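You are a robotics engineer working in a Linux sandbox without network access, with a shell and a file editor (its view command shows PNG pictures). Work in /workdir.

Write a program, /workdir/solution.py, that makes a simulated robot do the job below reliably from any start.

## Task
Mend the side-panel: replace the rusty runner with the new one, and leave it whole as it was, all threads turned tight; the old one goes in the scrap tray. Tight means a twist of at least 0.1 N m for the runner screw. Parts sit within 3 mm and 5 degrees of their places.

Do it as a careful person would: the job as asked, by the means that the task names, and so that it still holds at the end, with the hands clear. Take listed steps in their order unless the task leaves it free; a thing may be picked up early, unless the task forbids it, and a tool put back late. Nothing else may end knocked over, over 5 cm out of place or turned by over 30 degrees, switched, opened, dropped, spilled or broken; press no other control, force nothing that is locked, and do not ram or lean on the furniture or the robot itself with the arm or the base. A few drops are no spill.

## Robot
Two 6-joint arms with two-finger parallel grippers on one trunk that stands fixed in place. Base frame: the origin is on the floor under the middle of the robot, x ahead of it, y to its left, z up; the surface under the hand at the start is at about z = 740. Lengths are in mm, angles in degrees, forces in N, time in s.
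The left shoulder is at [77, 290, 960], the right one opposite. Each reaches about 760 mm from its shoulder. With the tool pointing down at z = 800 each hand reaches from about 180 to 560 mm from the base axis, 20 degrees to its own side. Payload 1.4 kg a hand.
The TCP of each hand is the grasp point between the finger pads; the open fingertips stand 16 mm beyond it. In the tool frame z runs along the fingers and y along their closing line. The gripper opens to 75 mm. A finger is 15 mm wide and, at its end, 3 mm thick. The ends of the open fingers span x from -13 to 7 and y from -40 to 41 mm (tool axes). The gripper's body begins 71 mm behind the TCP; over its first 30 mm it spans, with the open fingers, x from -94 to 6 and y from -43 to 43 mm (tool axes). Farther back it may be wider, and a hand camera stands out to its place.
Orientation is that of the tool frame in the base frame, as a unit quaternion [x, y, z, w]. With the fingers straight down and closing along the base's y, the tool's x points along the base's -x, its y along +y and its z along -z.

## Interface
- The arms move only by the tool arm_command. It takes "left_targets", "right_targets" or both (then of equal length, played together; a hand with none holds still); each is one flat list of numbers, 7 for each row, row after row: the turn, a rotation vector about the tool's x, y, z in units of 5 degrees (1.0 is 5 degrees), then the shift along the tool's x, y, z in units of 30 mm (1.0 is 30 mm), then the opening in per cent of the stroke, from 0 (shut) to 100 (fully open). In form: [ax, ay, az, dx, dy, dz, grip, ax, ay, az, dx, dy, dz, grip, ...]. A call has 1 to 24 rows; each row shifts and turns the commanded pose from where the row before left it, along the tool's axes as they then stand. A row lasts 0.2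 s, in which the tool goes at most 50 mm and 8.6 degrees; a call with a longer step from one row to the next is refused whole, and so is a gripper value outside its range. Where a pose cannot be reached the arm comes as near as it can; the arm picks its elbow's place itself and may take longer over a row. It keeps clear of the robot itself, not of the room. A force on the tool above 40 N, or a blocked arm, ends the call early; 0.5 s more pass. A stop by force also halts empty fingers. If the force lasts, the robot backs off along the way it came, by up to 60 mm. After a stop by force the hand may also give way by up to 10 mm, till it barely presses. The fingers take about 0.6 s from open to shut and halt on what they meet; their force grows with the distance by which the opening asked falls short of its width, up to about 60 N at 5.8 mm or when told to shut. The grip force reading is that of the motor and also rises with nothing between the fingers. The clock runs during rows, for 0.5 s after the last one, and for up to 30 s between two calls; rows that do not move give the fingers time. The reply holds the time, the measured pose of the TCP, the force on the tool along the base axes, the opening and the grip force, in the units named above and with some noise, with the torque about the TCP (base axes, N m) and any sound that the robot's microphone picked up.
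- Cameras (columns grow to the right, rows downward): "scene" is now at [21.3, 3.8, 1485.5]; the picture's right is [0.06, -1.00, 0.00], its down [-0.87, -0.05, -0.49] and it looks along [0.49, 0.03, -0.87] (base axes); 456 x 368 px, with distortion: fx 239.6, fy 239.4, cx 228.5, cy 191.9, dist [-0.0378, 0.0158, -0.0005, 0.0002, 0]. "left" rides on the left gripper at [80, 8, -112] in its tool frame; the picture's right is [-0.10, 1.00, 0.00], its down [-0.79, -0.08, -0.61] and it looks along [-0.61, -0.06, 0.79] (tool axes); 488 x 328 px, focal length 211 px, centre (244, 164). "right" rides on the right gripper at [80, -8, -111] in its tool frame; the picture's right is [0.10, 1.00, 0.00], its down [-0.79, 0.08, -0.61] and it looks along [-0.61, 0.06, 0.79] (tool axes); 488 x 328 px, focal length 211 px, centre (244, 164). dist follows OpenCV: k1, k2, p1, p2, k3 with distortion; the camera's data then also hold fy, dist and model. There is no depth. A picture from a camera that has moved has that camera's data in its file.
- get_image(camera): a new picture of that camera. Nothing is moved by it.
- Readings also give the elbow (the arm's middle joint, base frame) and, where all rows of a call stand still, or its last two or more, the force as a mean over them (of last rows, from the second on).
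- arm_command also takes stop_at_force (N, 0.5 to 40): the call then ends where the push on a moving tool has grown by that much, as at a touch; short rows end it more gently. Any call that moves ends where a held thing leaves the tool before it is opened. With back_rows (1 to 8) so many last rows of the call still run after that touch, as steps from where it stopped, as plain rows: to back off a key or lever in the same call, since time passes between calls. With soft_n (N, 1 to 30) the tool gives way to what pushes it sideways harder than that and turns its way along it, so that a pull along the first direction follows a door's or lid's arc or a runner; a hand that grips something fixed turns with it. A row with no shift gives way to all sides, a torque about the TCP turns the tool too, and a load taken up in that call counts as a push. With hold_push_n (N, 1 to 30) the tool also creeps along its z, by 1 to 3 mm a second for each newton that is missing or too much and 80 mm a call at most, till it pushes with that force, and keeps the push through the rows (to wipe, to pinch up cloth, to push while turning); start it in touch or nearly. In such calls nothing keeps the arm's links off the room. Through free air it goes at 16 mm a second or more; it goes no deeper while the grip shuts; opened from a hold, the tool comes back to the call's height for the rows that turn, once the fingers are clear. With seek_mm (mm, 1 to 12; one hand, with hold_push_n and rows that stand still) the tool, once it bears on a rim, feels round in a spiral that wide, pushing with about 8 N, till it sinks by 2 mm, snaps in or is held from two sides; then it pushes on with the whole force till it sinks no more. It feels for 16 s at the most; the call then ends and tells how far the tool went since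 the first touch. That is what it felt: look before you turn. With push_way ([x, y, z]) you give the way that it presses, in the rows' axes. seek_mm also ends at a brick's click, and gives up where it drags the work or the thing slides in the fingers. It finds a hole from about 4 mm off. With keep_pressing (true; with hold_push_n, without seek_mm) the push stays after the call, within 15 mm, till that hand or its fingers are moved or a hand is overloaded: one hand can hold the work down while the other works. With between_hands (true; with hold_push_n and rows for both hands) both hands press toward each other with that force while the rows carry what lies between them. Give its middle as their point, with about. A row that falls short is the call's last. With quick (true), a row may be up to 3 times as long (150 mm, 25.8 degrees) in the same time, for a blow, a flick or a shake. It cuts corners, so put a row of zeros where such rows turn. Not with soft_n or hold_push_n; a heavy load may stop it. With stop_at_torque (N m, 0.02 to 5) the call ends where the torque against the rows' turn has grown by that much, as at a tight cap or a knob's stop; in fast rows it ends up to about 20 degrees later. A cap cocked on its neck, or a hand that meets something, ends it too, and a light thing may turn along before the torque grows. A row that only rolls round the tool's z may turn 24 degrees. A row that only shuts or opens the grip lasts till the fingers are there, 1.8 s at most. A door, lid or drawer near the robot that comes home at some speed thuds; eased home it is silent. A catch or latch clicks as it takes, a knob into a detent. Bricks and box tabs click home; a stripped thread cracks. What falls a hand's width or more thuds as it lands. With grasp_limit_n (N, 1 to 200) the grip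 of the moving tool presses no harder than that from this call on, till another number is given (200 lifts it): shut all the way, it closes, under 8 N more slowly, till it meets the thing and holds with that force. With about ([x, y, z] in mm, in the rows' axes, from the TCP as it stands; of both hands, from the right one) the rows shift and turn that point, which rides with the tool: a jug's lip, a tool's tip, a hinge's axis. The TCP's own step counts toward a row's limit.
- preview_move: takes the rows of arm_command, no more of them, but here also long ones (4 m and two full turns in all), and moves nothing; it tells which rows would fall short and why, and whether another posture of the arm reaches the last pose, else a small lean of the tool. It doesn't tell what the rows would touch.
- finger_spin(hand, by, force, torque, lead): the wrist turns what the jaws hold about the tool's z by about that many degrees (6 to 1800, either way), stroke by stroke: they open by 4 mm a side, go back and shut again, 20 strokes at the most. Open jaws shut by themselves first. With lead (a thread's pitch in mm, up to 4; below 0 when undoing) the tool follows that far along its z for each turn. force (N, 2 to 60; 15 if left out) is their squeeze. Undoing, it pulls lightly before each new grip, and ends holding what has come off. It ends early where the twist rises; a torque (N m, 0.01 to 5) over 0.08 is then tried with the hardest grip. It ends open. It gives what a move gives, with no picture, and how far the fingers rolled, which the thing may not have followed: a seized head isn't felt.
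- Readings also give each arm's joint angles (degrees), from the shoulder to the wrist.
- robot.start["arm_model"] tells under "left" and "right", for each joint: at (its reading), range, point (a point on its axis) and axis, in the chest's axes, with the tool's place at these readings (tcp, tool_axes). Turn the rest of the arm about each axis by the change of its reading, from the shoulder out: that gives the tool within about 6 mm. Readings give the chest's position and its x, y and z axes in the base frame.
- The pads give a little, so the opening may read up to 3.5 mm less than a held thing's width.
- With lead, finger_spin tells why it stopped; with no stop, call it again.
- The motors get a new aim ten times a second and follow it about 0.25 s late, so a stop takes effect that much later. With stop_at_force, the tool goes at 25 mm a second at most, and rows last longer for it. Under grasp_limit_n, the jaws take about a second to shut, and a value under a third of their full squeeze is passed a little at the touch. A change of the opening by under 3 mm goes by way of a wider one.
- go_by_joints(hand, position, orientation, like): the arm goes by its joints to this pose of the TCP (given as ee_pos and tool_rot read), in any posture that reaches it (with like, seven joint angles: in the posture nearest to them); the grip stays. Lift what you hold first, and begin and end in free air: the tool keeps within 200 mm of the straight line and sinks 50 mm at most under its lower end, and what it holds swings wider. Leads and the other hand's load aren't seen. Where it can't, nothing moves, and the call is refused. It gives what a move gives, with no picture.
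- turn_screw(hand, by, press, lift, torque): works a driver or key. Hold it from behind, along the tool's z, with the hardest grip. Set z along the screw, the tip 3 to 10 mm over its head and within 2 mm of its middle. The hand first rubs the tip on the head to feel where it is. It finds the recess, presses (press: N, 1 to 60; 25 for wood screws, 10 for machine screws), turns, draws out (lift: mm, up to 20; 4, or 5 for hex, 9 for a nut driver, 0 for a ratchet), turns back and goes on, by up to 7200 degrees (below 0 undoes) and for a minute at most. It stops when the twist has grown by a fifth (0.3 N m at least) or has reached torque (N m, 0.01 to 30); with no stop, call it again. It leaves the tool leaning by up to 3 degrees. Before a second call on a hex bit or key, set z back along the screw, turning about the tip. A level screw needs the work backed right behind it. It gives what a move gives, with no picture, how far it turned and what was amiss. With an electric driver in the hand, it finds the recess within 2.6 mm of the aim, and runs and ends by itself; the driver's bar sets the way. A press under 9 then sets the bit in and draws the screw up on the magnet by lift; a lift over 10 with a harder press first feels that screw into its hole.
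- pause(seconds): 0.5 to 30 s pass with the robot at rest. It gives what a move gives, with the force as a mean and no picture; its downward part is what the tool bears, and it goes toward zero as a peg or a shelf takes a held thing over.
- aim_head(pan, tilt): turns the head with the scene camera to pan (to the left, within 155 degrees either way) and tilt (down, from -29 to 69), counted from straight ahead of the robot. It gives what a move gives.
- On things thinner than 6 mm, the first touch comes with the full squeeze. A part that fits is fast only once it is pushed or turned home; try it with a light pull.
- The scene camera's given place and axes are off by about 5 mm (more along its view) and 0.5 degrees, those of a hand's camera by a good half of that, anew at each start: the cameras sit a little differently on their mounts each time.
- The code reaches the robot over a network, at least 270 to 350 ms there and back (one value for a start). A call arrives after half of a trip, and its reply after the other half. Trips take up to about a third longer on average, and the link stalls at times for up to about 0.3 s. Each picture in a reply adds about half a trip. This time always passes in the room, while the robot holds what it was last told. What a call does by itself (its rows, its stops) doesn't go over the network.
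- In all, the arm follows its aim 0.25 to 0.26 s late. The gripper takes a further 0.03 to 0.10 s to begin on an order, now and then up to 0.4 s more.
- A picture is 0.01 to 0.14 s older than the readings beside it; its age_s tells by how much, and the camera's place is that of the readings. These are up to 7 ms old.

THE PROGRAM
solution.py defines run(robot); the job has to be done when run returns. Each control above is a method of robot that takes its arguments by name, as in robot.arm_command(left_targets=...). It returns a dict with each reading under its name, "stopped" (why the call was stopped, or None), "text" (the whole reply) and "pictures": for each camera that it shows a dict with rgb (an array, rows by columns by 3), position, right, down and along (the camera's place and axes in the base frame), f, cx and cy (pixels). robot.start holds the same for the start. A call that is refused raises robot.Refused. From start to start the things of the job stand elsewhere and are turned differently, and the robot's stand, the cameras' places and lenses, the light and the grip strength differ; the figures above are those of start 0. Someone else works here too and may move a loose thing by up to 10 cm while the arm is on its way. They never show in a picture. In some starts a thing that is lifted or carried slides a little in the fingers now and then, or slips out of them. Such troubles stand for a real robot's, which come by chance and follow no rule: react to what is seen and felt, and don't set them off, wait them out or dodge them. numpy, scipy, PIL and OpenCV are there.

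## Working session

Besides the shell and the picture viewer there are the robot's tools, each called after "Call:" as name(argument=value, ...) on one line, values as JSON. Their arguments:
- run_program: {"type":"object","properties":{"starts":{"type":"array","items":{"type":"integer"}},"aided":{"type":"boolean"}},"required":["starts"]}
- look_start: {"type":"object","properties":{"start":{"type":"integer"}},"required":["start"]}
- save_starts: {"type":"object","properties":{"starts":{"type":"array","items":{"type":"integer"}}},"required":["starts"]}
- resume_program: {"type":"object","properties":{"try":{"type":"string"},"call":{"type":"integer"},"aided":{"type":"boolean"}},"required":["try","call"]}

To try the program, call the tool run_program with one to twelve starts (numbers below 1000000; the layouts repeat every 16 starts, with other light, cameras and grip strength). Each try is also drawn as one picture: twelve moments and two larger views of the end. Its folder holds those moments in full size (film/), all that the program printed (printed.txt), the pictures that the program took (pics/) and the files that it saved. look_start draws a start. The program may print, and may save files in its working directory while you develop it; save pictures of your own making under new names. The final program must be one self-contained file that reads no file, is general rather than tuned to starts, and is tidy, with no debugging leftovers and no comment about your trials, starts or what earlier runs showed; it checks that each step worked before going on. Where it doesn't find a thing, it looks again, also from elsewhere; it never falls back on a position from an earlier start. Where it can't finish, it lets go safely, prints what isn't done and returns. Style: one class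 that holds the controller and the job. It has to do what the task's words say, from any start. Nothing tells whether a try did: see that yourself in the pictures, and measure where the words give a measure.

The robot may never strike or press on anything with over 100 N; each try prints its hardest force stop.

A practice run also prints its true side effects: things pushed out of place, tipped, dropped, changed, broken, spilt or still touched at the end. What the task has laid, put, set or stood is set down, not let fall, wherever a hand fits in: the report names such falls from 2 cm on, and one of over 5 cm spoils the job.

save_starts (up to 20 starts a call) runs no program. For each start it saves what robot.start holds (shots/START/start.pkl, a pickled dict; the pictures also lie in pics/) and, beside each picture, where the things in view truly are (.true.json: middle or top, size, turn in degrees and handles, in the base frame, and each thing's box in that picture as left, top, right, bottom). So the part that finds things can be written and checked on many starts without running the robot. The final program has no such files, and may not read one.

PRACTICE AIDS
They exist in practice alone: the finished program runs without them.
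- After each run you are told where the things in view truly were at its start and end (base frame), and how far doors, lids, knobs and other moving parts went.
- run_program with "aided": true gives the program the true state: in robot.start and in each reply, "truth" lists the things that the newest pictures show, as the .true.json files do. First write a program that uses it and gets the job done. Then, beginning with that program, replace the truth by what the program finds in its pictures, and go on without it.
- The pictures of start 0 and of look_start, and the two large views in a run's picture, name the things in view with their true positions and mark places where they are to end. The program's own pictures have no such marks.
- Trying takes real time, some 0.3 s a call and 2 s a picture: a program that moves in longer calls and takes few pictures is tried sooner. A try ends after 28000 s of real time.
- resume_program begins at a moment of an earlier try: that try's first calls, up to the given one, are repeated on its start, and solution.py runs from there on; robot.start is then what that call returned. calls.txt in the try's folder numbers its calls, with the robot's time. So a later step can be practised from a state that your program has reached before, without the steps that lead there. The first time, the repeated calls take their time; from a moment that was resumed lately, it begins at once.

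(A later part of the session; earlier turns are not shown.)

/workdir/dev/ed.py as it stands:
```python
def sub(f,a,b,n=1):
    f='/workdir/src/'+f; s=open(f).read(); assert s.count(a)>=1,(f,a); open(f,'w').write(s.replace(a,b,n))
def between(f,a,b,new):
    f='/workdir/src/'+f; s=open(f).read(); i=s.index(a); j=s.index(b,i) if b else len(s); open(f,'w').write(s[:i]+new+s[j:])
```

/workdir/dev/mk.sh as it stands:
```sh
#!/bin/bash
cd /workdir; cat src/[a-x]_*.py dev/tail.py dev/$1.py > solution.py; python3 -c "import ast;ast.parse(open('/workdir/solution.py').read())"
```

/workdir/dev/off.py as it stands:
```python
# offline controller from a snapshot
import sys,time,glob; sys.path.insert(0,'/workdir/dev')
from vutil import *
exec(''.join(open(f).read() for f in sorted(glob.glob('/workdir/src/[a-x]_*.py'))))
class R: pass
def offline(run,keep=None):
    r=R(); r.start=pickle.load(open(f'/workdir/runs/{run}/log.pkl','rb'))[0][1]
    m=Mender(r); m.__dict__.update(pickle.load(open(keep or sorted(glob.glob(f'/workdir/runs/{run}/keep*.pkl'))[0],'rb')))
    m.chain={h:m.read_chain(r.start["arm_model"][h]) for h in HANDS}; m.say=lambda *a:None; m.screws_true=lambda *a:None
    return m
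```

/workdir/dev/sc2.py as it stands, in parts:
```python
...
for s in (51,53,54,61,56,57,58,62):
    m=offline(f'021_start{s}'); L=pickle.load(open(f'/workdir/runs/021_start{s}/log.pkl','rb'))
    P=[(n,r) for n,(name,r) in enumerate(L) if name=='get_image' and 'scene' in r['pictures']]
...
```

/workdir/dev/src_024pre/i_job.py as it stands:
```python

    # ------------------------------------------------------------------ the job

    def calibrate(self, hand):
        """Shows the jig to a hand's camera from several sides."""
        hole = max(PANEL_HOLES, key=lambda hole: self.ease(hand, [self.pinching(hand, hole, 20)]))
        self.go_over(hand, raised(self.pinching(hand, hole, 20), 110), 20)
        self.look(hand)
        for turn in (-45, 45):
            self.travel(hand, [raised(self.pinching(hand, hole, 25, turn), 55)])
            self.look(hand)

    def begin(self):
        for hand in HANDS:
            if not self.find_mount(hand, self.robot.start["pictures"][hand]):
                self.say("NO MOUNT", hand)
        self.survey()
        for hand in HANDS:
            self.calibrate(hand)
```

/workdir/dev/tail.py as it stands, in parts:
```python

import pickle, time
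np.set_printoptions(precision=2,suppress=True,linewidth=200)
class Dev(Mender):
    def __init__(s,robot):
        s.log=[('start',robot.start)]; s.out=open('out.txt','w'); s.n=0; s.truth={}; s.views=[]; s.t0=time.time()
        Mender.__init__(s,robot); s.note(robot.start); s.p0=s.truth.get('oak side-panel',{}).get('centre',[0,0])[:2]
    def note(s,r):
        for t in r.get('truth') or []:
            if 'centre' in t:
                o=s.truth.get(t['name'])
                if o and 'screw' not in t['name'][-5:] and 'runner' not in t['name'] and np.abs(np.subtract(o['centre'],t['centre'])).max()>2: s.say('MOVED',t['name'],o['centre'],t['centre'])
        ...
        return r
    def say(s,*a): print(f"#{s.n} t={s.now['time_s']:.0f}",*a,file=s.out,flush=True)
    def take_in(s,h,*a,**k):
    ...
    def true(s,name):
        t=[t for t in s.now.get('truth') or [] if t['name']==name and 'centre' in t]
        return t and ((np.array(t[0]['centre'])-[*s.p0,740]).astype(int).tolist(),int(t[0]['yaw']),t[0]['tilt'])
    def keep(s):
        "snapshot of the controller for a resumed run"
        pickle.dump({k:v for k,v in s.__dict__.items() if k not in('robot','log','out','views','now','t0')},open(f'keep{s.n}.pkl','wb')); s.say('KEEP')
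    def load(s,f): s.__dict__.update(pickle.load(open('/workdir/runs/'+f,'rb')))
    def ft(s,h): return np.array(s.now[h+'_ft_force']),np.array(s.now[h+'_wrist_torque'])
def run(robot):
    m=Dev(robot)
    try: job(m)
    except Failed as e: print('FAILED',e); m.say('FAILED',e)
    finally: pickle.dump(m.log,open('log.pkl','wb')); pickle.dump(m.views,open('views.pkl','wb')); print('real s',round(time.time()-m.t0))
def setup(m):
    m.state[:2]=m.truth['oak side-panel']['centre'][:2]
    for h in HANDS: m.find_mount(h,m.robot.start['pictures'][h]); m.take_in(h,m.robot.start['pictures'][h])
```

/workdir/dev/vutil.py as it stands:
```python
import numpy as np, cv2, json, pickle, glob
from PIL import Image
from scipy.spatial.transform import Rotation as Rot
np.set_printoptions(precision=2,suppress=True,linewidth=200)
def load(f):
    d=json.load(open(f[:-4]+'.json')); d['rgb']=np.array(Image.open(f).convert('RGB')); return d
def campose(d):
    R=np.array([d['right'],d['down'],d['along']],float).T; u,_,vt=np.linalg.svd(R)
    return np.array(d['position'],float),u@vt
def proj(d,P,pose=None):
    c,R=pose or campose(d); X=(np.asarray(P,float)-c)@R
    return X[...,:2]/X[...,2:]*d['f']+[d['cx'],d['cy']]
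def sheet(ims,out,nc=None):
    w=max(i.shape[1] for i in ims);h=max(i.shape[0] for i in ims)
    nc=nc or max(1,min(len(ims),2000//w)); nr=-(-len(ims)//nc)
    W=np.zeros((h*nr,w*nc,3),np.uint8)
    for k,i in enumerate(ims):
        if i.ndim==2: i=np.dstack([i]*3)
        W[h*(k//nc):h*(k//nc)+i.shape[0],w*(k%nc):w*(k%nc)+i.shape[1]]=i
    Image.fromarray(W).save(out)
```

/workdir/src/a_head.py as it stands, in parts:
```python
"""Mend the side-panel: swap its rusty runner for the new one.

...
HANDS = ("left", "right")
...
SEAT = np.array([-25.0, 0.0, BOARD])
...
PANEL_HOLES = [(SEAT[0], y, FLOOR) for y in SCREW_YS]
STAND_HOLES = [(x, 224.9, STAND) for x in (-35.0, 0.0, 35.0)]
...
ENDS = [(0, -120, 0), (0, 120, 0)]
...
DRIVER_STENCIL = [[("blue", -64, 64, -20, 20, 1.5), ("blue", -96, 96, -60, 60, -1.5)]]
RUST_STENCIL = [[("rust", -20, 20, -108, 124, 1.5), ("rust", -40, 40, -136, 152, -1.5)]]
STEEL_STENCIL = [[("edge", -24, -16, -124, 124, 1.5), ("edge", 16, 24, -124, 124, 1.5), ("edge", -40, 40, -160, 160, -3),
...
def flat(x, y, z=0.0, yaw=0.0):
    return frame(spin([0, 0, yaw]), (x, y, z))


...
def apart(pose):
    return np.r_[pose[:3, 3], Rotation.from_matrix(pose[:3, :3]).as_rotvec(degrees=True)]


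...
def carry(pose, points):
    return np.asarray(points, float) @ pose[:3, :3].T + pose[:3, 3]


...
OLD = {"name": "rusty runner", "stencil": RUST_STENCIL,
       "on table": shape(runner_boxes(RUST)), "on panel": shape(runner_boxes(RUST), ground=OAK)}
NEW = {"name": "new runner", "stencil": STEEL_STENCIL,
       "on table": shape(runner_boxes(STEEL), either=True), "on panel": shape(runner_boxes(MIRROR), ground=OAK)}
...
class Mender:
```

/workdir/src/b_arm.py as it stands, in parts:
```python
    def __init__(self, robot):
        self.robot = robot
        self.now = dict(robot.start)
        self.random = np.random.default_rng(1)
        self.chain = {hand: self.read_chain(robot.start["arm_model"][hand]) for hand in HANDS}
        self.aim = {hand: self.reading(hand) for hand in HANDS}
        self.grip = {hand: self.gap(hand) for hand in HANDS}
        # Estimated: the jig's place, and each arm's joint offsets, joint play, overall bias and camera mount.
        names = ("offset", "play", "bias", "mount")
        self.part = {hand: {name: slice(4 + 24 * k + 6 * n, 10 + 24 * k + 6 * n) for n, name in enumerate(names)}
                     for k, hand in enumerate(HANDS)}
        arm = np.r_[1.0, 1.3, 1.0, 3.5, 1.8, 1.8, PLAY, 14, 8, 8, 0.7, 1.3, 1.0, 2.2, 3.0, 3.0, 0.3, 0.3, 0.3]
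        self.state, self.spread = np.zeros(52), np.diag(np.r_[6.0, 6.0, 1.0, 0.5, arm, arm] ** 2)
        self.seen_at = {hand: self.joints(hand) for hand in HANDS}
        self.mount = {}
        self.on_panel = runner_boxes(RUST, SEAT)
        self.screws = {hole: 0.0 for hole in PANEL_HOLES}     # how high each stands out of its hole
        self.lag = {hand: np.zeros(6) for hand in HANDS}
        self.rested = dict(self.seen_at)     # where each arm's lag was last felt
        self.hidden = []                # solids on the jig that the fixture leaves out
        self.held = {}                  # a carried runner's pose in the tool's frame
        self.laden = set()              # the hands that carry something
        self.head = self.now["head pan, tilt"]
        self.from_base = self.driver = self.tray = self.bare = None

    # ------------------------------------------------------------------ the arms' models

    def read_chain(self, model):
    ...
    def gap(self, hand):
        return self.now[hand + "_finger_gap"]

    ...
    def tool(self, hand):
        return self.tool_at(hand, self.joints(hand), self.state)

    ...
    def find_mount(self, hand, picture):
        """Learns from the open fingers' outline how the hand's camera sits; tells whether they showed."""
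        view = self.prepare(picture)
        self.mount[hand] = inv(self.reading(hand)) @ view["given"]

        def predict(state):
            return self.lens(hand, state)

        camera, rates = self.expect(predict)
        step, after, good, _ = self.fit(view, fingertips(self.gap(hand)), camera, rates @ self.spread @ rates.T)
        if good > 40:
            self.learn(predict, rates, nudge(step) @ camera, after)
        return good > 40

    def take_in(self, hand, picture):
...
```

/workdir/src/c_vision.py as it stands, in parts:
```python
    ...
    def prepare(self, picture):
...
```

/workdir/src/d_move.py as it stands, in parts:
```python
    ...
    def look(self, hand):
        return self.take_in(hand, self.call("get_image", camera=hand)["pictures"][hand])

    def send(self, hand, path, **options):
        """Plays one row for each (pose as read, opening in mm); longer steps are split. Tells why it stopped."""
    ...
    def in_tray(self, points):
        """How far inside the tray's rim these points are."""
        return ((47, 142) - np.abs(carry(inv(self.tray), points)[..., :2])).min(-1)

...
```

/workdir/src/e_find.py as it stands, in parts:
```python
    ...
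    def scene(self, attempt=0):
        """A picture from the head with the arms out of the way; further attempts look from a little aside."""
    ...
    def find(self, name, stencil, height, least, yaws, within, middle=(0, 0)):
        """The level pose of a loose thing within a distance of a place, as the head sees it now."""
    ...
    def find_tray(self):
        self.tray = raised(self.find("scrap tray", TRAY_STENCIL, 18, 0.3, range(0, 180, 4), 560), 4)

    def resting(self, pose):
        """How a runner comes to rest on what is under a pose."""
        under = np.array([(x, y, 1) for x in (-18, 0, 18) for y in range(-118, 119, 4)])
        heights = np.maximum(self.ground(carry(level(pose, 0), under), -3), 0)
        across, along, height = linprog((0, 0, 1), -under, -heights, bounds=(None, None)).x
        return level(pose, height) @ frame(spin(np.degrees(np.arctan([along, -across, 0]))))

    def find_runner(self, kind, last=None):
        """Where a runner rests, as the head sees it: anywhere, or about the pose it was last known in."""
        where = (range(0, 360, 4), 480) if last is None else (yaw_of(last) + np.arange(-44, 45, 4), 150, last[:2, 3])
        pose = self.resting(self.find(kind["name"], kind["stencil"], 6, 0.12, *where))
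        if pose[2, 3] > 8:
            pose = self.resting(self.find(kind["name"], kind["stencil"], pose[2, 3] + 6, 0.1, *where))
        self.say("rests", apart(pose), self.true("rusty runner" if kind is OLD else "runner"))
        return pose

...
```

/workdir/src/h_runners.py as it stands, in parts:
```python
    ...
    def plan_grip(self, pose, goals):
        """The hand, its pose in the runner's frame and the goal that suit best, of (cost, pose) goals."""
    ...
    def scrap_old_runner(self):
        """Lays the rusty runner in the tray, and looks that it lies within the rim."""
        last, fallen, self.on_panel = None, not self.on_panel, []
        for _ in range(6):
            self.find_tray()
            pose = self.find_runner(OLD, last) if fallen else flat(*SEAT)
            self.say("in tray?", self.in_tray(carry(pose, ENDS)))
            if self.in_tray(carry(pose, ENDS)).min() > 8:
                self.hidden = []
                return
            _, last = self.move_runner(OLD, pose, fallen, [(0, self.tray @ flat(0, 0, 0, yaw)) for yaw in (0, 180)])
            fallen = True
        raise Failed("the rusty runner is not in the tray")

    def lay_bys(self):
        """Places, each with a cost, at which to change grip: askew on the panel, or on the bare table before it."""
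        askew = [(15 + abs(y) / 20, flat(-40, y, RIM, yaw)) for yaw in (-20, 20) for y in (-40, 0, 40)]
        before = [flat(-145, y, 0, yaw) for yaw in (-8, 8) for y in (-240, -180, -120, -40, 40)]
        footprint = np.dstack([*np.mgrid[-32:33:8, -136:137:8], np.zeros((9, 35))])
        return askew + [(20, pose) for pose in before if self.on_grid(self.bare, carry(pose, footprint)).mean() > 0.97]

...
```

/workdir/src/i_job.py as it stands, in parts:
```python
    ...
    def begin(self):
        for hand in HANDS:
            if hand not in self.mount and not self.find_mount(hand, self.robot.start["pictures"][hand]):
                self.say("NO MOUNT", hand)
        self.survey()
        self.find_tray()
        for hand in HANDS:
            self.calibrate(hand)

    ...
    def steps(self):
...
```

```bash
cd /workdir; python3 - <<'E'
import sys; sys.path.insert(0,'/workdir/dev')
from ed import *
sub('i_job.py','''        for hand in HANDS:
            if hand not in self.mount and not self.find_mount(hand, self.robot.start["pictures"][hand]):
                self.say("NO MOUNT", hand)
''','')
sub('b_arm.py','''        self.from_base = self.driver = self.tray = self.bare = None
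''','''        self.from_base = self.driver = self.tray = self.bare = None
        for hand in HANDS:
            self.find_mount(hand, robot.start["pictures"][hand])
''')
sub('b_arm.py','''how the hand's camera sits; tells whether they showed."""''','''how the hand's camera sits."""''')
sub('b_arm.py','''        return good > 40
''','''        self.say("mount", hand, round(good))
''')
s=open('/workdir/dev/tail.py').read()
s=s.replace("        Mender.__init__(s,robot); s.note","        s.drops=[]; s.rng=np.random.default_rng(int(robot.start['left_ee_pos'][0]*10))\n        Mender.__init__(s,robot); s.note")
s=s.replace("    def say(s","""    def send(s,hand,path,**k):
        "test hook: opens the fingers after so many rows of a carry"
        if hand in s.laden and s.drops and s.drops[0] is not None:
            if len(path)>s.drops[0]:
                n=max(1,s.drops.pop(0)); s.drops.insert(0,None); g=s.gap(hand)+12
                s.laden.remove(hand); Mender.send(s,hand,path[:n]+[(p,g) for p,_ in (path[n:n+1] or path[-1:])],**k); s.laden.add(hand)
                s.say('DROP',apart(s.tool(hand))); return Mender.send(s,hand,[(s.aim[hand],0)])
            s.drops[0]-=len(path)
        return Mender.send(s,hand,path,**k)
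    def attempt(s,name,*a):
        s.say('=== STAGE',name); r=Mender.attempt(s,name,*a); s.keep(); return r
    def withdraw(s): s.say('WITHDRAW',repr(sys.exc_info()[1])); Mender.withdraw(s)
    def say(s""")
s=s.replace("import pickle, time","import pickle, time, sys, builtins")
s=s.replace("    m=Dev(robot)\n","    m=Dev(robot)\n    def both(*a,**k):\n        builtins.print(*a,**k)\n        if 'file' not in k: m.say('PRINT',*a)\n    globals()['print']=both\n")
s=s.replace("not in('robot',","not in('chain','robot',")
s=s.replace("def load(s,f): s.__dict__.update(pickle.load(open('/workdir/runs/'+f,'rb')))","""def load(s,f): s.__dict__.update({k:v for k,v in pickle.load(open('/workdir/runs/'+f,'rb')).items() if k!='chain'})""")
s=s.replace("    m=Dev(robot)\n","""    if RESUME:
        first=pickle.load(open('/workdir/runs/'+RESUME.split('/')[0]+'/log.pkl','rb'))[0][1]
        robot.start.setdefault('arm_model',first['arm_model']); robot.start['pictures']=first['pictures']
    m=Dev(robot)
    if RESUME: m.load(RESUME)
""").replace("class Dev(","RESUME=None\nclass Dev(")
open('/workdir/dev/tail.py','w').write(s)
o=open('/workdir/dev/off.py').read().replace("m=Mender(r);","Mender.say=lambda *a:None; Mender.true=lambda *a:None; m=Mender(r); m.tray=flat(0,900,4);"); open('/workdir/dev/off.py','w').write(o)
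E
cat > dev/e18.py <<'E'
MODE={}
def job(m):
    S=m.steps(); m.attempt(*S[0])
    tray=tuple(m.truth['scrap tray']['centre'][:2])
    if tray in SCREWS:
        hole,spare=PANEL_HOLES[SCREWS[tray]],STAND_HOLES[SCREWS[tray]]
        m.attempt('undo',m.undo_screw,hole)
        while m.now['time_s']<800:
            m.drops=[int(m.rng.integers(1,20))]
            if not m.attempt('move',m.move_screw,hole,spare): break
            hole,spare=spare,hole
    else:
        for st in S[1:7]:
            if not m.attempt(*st): return
        for st in S[7:9]:
            take=m.take_runner; plan=[int(m.rng.integers(5,16)) for _ in range(2)]
            def again(*a):
                m.drops=[plan.pop()] if plan else []; return take(*a)
            m.take_runner=again; keep=m.keep; m.keep=lambda:None
            m.attempt(*st); del m.take_runner,m.keep; m.keep()
    m.withdraw()
E
python3 - <<'E'
import json,glob
for s in range(16):
    d=json.load(open(glob.glob(f'/workdir/shots/{s}/pics/*scene.true.json')[0])); d=d if isinstance(d,list) else d['things']
    print(s,[(t['name'][:5],t['centre'][:2],t['yaw']) for t in d if 'centre' in t and t['name'] in('scrap tray','oak side-panel','runner')])
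E
for s in 51 53 56 57 62; do python3 -c "
import pickle,glob;r=pickle.load(open('/workdir/runs/021_start$s/log.pkl','rb'))[0][1];print($s,$s%16,[(t['name'][:5],t['centre'][:2]) for t in r['truth'] if 'centre' in t and t['name'] in('scrap tray','oak side-panel')])"; done
```

```text
0 [('runne', [450.0, -258.0], 176.0), ('oak s', [440.0, -20.0], -90.0), ('scrap', [433.0, 336.0], 6.0)]
1 [('runne', [475.0, -277.0], -4.0), ('oak s', [440.0, -20.0], -90.0), ('scrap', [429.0, 306.0], -7.0)]
2 [('runne', [608.0, -246.0], -180.0), ('oak s', [490.0, -20.0], -90.0), ('scrap', [473.0, 354.0], 6.0)]
3 [('runne', [425.0, -237.0], 0.0), ('oak s', [440.0, -20.0], -90.0), ('scrap', [441.0, 330.0], -7.0)]
4 [('runne', [479.0, -202.0], -17.0), ('oak s', [440.0, 30.0], -90.0), ('scrap', [413.0, 412.0], 26.0)]
5 [('runne', [465.0, -309.0], 7.0), ('oak s', [490.0, -70.0], -90.0), ('scrap', [512.0, 288.0], 13.0)]
6 [('runne', [462.0, -306.0], 7.0), ('oak s', [490.0, -70.0], -90.0), ('scrap', [520.0, 283.0], -22.0)]
7 [('runne', [494.0, -149.0], -5.0), ('oak s', [440.0, 80.0], -90.0), ('scrap', [439.0, 456.0], 8.0)]
8 [('runne', [303.0, -37.0], 87.0), ('oak s', [440.0, 30.0], -90.0), ('scrap', [451.0, 409.0], 19.0)]
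9 [('runne', [467.0, -252.0], -159.0), ('oak s', [440.0, -20.0], -90.0), ('scrap', [406.0, 292.0], 4.0)]
10 [('runne', [537.0, -171.0], -4.0), ('scrap', [519.0, 415.0], 23.0), ('oak s', [540.0, 80.0], -90.0)]
11 [('runne', [461.0, -302.0], -12.0), ('oak s', [490.0, -70.0], -90.0), ('scrap', [546.0, 249.0], -20.0)]
12 [('runne', [472.0, -238.0], 3.0), ('oak s', [440.0, -20.0], -90.0), ('scrap', [431.0, 336.0], -15.0)]
13 [('runne', [611.0, -330.0], -4.0), ('oak s', [540.0, -70.0], -90.0), ('scrap', [522.0, 280.0], 7.0)]
14 [('runne', [611.0, -316.0], 169.0), ('oak s', [490.0, -70.0], -90.0), ('scrap', [510.0, 277.0], 1.0)]
15 [('runne', [451.0, -337.0], -10.0), ('oak s', [440.0, -120.0], -90.0), ('scrap', [424.0, 207.0], -4.0)]
51 3 [('oak s', [440.0, -20.0]), ('scrap', [441.0, 330.0])]
53 5 [('oak s', [490.0, -70.0]), ('scrap', [512.0, 288.0])]
56 8 [('scrap', [451.0, 409.0]), ('oak s', [440.0, 30.0])]
57 9 [('oak s', [440.0, -20.0]), ('scrap', [406.0, 292.0])]
62 14 [('oak s', [490.0, -70.0]), ('scrap', [510.0, 277.0])]
```

```bash
cd /workdir; sed -i 's/^MODE={}/SCREWS={(451.0,409.0):0,(519.0,415.0):1}/' dev/e18.py; dev/mk.sh e18; cd dev; cat > rr1.py <<'E'
from off import *
for s in (51,53,54,61):
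    m=offline(f'021_start{s}',sorted(glob.glob(f'/workdir/runs/021_start{s}/keep*.pkl'),key=lambda f:int(f.split('keep')[1][:-4]))[7]); L=pickle.load(open(f'/workdir/runs/021_start{s}/log.pkl','rb'))
    P=[r for n,(name,r) in enumerate(L) if name=='get_image' and 'scene' in r['pictures']]
    m.say=lambda *a:print('  ',*a); m.on_panel=[]
    for r in (P[1],P[-1]):
        m.scene=lambda a=0:m.prepare(r['pictures']['scene']); t0=time.time()
        m.find_tray(); p=m.find_runner(OLD); print(s,m.in_tray(carry(p,ENDS)),[(np.subtract(t['centre'],[*m.p0,740]),t['yaw']+90) for t in r['truth'] if t['name']=='rusty runner'],time.time()-t0)
    p=m.find_runner(NEW); t0=time.time(); print(m.plan_grip(p,[(0,flat(*SEAT))]+m.lay_bys())[0],time.time()-t0)
E
python3 rr1.py
```

```text
   scrap tray 0.6577078 [  4.55 349.44   0.     0.     0.    84.  ]
   rusty runner 0.60786813 [-12.  -4.   0.   0.   0.   0.]
   rusty runner 0.6539314 [-24.  -4.   0.   0.   0.   0.]
   rests [-24.   -4.   27.3   0.    0.    0. ] None
51 [-426.83 -188.14] [(array([-25.,   0.,  33.]), 0.0)] 4.948163032531738
   scrap tray 0.6840261 [  4.55 349.44   0.     0.     0.    84.  ]
   rusty runner 0.4989101 [ 20.88 351.74   0.     0.     0.    84.  ]
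   rests [ 20.88 351.74   4.     0.     0.    84.  ] None
51 [ 6. 38.] [(array([  7., 349.,  10.]), 84.0)] 2.9370017051696777
   new runner 0.6426272 [ -15.53 -215.59    0.      0.      0.     88.  ]
   rests [ -15.53 -215.59    0.      0.      0.     88.  ] None
   plan (-10.666666666666666, 'right')
right 0.8791744709014893
   scrap tray 0.7318274 [ 22.54 356.03   0.     0.     0.   104.  ]
   rusty runner 0.5893801 [-7.7  -4.55  0.    0.    0.    4.  ]
   rusty runner 0.67507195 [-28.  12.   0.   0.   0. 180.]
   rests [-28.   12.   27.3   0.    0.  180. ] None
53 [-158.15 -391.02] [(array([-25.,   0.,  33.]), 0.0)] 5.135662794113159
   scrap tray 0.75406873 [ 22.54 356.03   0.     0.     0.   104.  ]
   rusty runner 0.46103364 [ 34.11 359.38   0.     0.     0.   100.  ]
   rests [ 34.11 359.38   4.     0.     0.   100.  ] None
53 [10.25 34.33] [(array([ 22., 356.,  10.]), 104.0)] 3.088752031326294
   new runner 0.62682694 [ -27.05 -240.14    0.      0.      0.     96.  ]
   rests [ -27.05 -240.14    0.      0.      0.     96.  ] None
   plan (-7.666666666666667, 'right')
right 0.7203681468963623
   scrap tray 0.66020447 [ 30.94 354.2    0.     0.     0.    68.  ]
   rusty runner 0.55772597 [  -8.82   11.41    0.     -0.     -0.   -176.  ]
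   rusty runner 0.65304303 [-24.  12.   0.   0.   0. 180.]
   rests [-24.   12.   27.3   0.    0.  180. ] None
54 [-179.6  -402.13] [(array([-25.,   1.,  33.]), 0.0)] 4.089386940002441
   scrap tray 0.6771124 [ 34.65 352.7    0.     0.     0.    68.  ]
   rusty runner 0.5304463 [ 47.27 351.92   0.     0.     0.    68.  ]
   rests [ 47.27 351.92   4.     0.     0.    68.  ] None
54 [10. 34.] [(array([ 31., 355.,  10.]), 68.0)] 2.2119362354278564
   new runner 0.5720549 [ -27.46 -236.16    0.      0.      0.     96.  ]
   rests [ -27.46 -236.16    0.      0.      0.     96.  ] None
   plan (-7.666666666666667, 'right')
right 0.7801215648651123
   scrap tray 0.72496694 [-16.49 348.18   0.     0.     0.    96.  ]
   rusty runner 0.5762179 [-8. -4.  0.  0.  0.  0.]
   rusty runner 0.64091337 [-28.  12.   0.   0.   0. 180.]
   rests [-28.   12.   27.3   0.    0.  180. ] None
61 [-166.8  -405.48] [(array([-26.,   0.,  33.]), 0.0)] 3.564546585083008
   scrap tray 0.73454595 [-16.49 348.18   0.     0.     0.    96.  ]
   rusty runner 0.5097262 [ -4.97 353.42   0.     0.     0.    96.  ]
   rests [ -4.97 353.42   4.     0.     0.    96.  ] None
61 [10. 34.] [(array([-17., 349.,  10.]), 96.0)] 2.5468525886535645
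   new runner 0.5692914 [ -25.71 -282.86    0.      0.      0.     84.  ]
   rests [ -25.71 -282.86    0.      0.      0.     84.  ] None
   plan (np.float64(-2.306273560650571), 'right')
right 1.038151502609253
```

```bash
cd /workdir; python3 - <<'E'
import sys; sys.path.insert(0,'/workdir/dev')
from ed import *
sub('a_head.py','("rust", -20, 20, -108, 124, 1.5), ("rust", -40, 40, -136, 152, -1.5)','("rust", -20, 20, -116, 124, 1.5), ("rust", -40, 40, -144, 152, -1.5)')
sub('e_find.py','''        if pose[2, 3] > 8:
            pose = self.resting(self.find(kind["name"], kind["stencil"], pose[2, 3] + 6, 0.1, *where))''','''        if pose[2, 3] > 3:
            pose = self.resting(self.find(kind["name"], kind["stencil"], pose[2, 3] + 7, 0.1, *where))''')
sub('h_runners.py','.min() > 8:','.min() > 4:')
E
cd dev; python3 rr1.py | grep '^[0-9]'; cd ..; dev/mk.sh e18
```

```text
51 [-427.25 -188.56] [(array([-25.,   0.,  33.]), 0.0)] 5.045371055603027
51 [14. 30.] [(array([  7., 349.,  10.]), 84.0)] 5.0252344608306885
53 [-162.03 -394.9 ] [(array([-25.,   0.,  33.]), 0.0)] 5.1080241203308105
53 [14. 30.] [(array([ 22., 356.,  10.]), 104.0)] 5.15235447883606
54 [-414.75 -192.23] [(array([-25.,   1.,  33.]), 0.0)] 5.177255868911743
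54 [18. 26.] [(array([ 31., 355.,  10.]), 68.0)] 5.1241419315338135
61 [-417.42 -178.73] [(array([-26.,   0.,  33.]), 0.0)] 4.843877077102661
61 [14. 30.] [(array([-17., 349.,  10.]), 96.0)] 4.919294357299805
```

Call:
run_program(starts=[72,73,74,77], aided=true)

```text
start 72: the program ran to its end; ended at 906 s after 388 calls; force stops 0; side effects: none; picture: runs/024_start72/film.png
truly, at the start (base frame, mm): runner middle [303.0, -37.0, 746.0], turned 87.0 degrees; runner screw middle [415.0, 135.0, 765.0], turned -90.0 degrees; runner screw middle [415.0, 40.0, 765.0], turned -90.0 degrees; runner screw middle [415.0, -55.0, 765.0], turned -90.0 degrees; rusty runner middle [415.0, 30.0, 773.0], turned -90.0 degrees; scrap tray top [451.0, 409.0, 744.0], turned 19.0 degrees; oak side-panel middle [440.0, 30.0, 766.0], turned -90.0 degrees; scrap tray middle [451.0, 409.0, 754.0], turned 19.0 degrees; electric cross screwdriver middle [664.0, -33.0, 899.0], turned -128.0 degrees; cross screwdriver middle [525.0, -336.0, 755.0], turned -17.0 degrees; tool block middle [664.0, -32.0, 775.0], turned -128.0 degrees
truly, at the end (base frame, mm): runner middle [303.0, -37.0, 746.0], turned 87.0 degrees; runner screw middle [415.0, 135.0, 765.0], turned -90.0 degrees; runner screw middle [415.0, 40.0, 765.0], turned -90.0 degrees; runner screw middle [415.0, -55.0, 771.0], turned 134.0 degrees; rusty runner middle [415.0, 30.0, 773.0], turned -90.0 degrees; scrap tray top [451.0, 409.0, 744.0], turned 19.0 degrees; scrap tray middle [451.0, 409.0, 754.0], turned 19.0 degrees; cross screwdriver middle [525.0, -336.0, 755.0], turned -17.0 degrees
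truly, parts that move: electric cross screwdriver shaft turns from 0 (shut) to 360 (open) degrees: -0 at the start, -0 to -0 on the way, -0 at the end; way bar (green end pushed in: it drives in; red: o slides from -5 (shut) to 5 (open) mm: -5 at the start, -5 to -5 on the way, -5 at the end
Looking for a screw: the left hand lost what it carried.
Looking for a screw: the left hand lost what it carried.
Looking for a screw: the left hand lost what it carried.
Looking for a screw: the left hand lost what it carried.
Looking for a screw: the left hand lost what it carried.
Looking for a screw: the left hand lost what it carried.
real s 1140

start 73: the program ran to its end; ended at 600 s after 258 calls; force stops 0; side effects: none; picture: runs/024_start73/film.png
truly, at the start (base frame, mm): runner middle [467.0, -252.0, 746.0], turned -159.0 degrees; rusty runner middle [415.0, -20.0, 773.0], turned -90.0 degrees; scrap tray top [406.0, 292.0, 744.0], turned 4.0 degrees; oak side-panel middle [440.0, -20.0, 766.0], turned -90.0 degrees; electric cross screwdriver middle [592.0, -61.0, 899.0], turned -55.0 degrees; scrap tray middle [406.0, 292.0, 754.0], turned 4.0 degrees; tool block middle [591.0, -62.0, 775.0], turned -55.0 degrees; cross screwdriver middle [484.0, -363.0, 755.0], turned 6.0 degrees
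truly, at the end (base frame, mm): runner middle [415.0, -20.0, 773.0], turned -90.0 degrees; rusty runner middle [411.0, 274.0, 750.0], turned 4.0 degrees; scrap tray top [406.0, 292.0, 744.0], turned 4.0 degrees; scrap tray middle [406.0, 292.0, 754.0], turned 4.0 degrees; cross screwdriver middle [484.0, -363.0, 755.0], turned 6.0 degrees; left side arm middle [255.0, 791.0, 765.0], turned 156.0 degrees
truly, parts that move: way bar (green end pushed in: it drives in; red: o slides from -5 (shut) to 5 (open) mm: -5 at the start, -5 to -5 on the way, -5 at the end; electric cross screwdriver shaft turns from 0 (shut) to 360 (open) degrees: -0 at the start, -0 to -0 on the way, -0 at the end
Looking for the rusty runner: the left hand lost what it carried.
Looking for the rusty runner: the left hand lost what it carried.
Looking for the new runner: the right hand lost what it carried.
Looking for the new runner: the right hand lost what it carried.
real s 820

start 74: the program ran to its end; ended at 3333 s after 1002 calls; force stops 0; side effects: mend side was pushed out of place; picture: runs/024_start74/film.png
truly, at the start (base frame, mm): runner middle [537.0, -171.0, 746.0], turned -4.0 degrees; rusty runner middle [515.0, 80.0, 773.0], turned -90.0 degrees; cross screwdriver middle [531.0, -293.0, 755.0], turned 7.0 degrees; oak side-panel middle [540.0, 80.0, 766.0], turned -90.0 degrees; scrap tray middle [519.0, 415.0, 754.0], turned 23.0 degrees
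truly, at the end (base frame, mm): runner middle [538.0, -166.0, 746.0], turned 0.0 degrees; rusty runner middle [545.0, 341.0, 782.0], turned 119.0 degrees; scrap tray top [573.0, 590.0, 744.0], turned -27.0 degrees; oak side-panel middle [523.0, 328.0, 776.0], turned 119.0 degrees; cross screwdriver middle [531.0, -293.0, 755.0], turned 7.0 degrees; scrap tray middle [573.0, 590.0, 754.0], turned -27.0 degrees
truly, parts that move: way bar (green end pushed in: it drives in; red: o slides from -5 (shut) to 5 (open) mm: -5 at the start, -5 to -5 on the way, -5 at the end; electric cross screwdriver shaft turns from 0 (shut) to 360 (open) degrees: -0 at the start, -0 to -0 on the way, -0 at the end
Looking for a screw: the left hand lost what it carried.
Looking for a screw: the left hand lost what it carried.
Looking for a screw: the left hand lost what it carried.
Could not move: a fallen screw was not found.
Looking for a screw: the left hand lost what it carried.
Looking for a screw: the left hand lost what it carried.
Could not move: a fallen screw was not found.
Could not move: a fallen screw lies where the fingers can't get at it.
real s 4695

start 77: the program ran to its end; ended at 692 s after 303 calls; force stops 0; side effects: none; picture: runs/024_start77/film.png
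truly, at the start (base frame, mm): runner middle [611.0, -330.0, 746.0], turned -4.0 degrees; rusty runner middle [515.0, -70.0, 773.0], turned -90.0 degrees; scrap tray top [522.0, 280.0, 744.0], turned 7.0 degrees; oak side-panel middle [540.0, -70.0, 766.0], turned -90.0 degrees; scrap tray middle [522.0, 280.0, 754.0], turned 7.0 degrees; electric cross screwdriver middle [700.0, -147.0, 899.0], turned -112.0 degrees; cross screwdriver middle [547.0, -458.0, 755.0], turned -35.0 degrees; tool block middle [699.0, -147.0, 775.0], turned -112.0 degrees
truly, at the end (base frame, mm): runner middle [515.0, -70.0, 773.0], turned -90.0 degrees; runner screw middle [575.0, 155.0, 760.0], turned -101.0 degrees; runner screw middle [540.0, 155.0, 760.0], turned 75.0 degrees; runner screw middle [505.0, 155.0, 760.0], turned -66.0 degrees; rusty runner middle [524.0, 279.0, 750.0], turned 10.0 degrees; scrap tray top [522.0, 280.0, 744.0], turned 7.0 degrees; cross screwdriver middle [547.0, -458.0, 755.0], turned -35.0 degrees; scrap tray middle [522.0, 280.0, 754.0], turned 7.0 degrees; left side arm middle [355.0, 741.0, 765.0], turned 156.0 degrees
truly, parts that move: electric cross screwdriver shaft turns from 0 (shut) to 360 (open) degrees: -0 at the start, -0 to -0 on the way, -0 at the end; way bar (green end pushed in: it drives in; red: o slides from -5 (shut) to 5 (open) mm: -5 at the start, -5 to -5 on the way, -5 at the end
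Looking for the rusty runner: the left hand lost what it carried.
Looking for the rusty runner: the left hand lost what it carried.
Looking for the new runner: the right hand lost what it carried.
Looking for the new runner: the right hand lost what it carried.
real s 938
```

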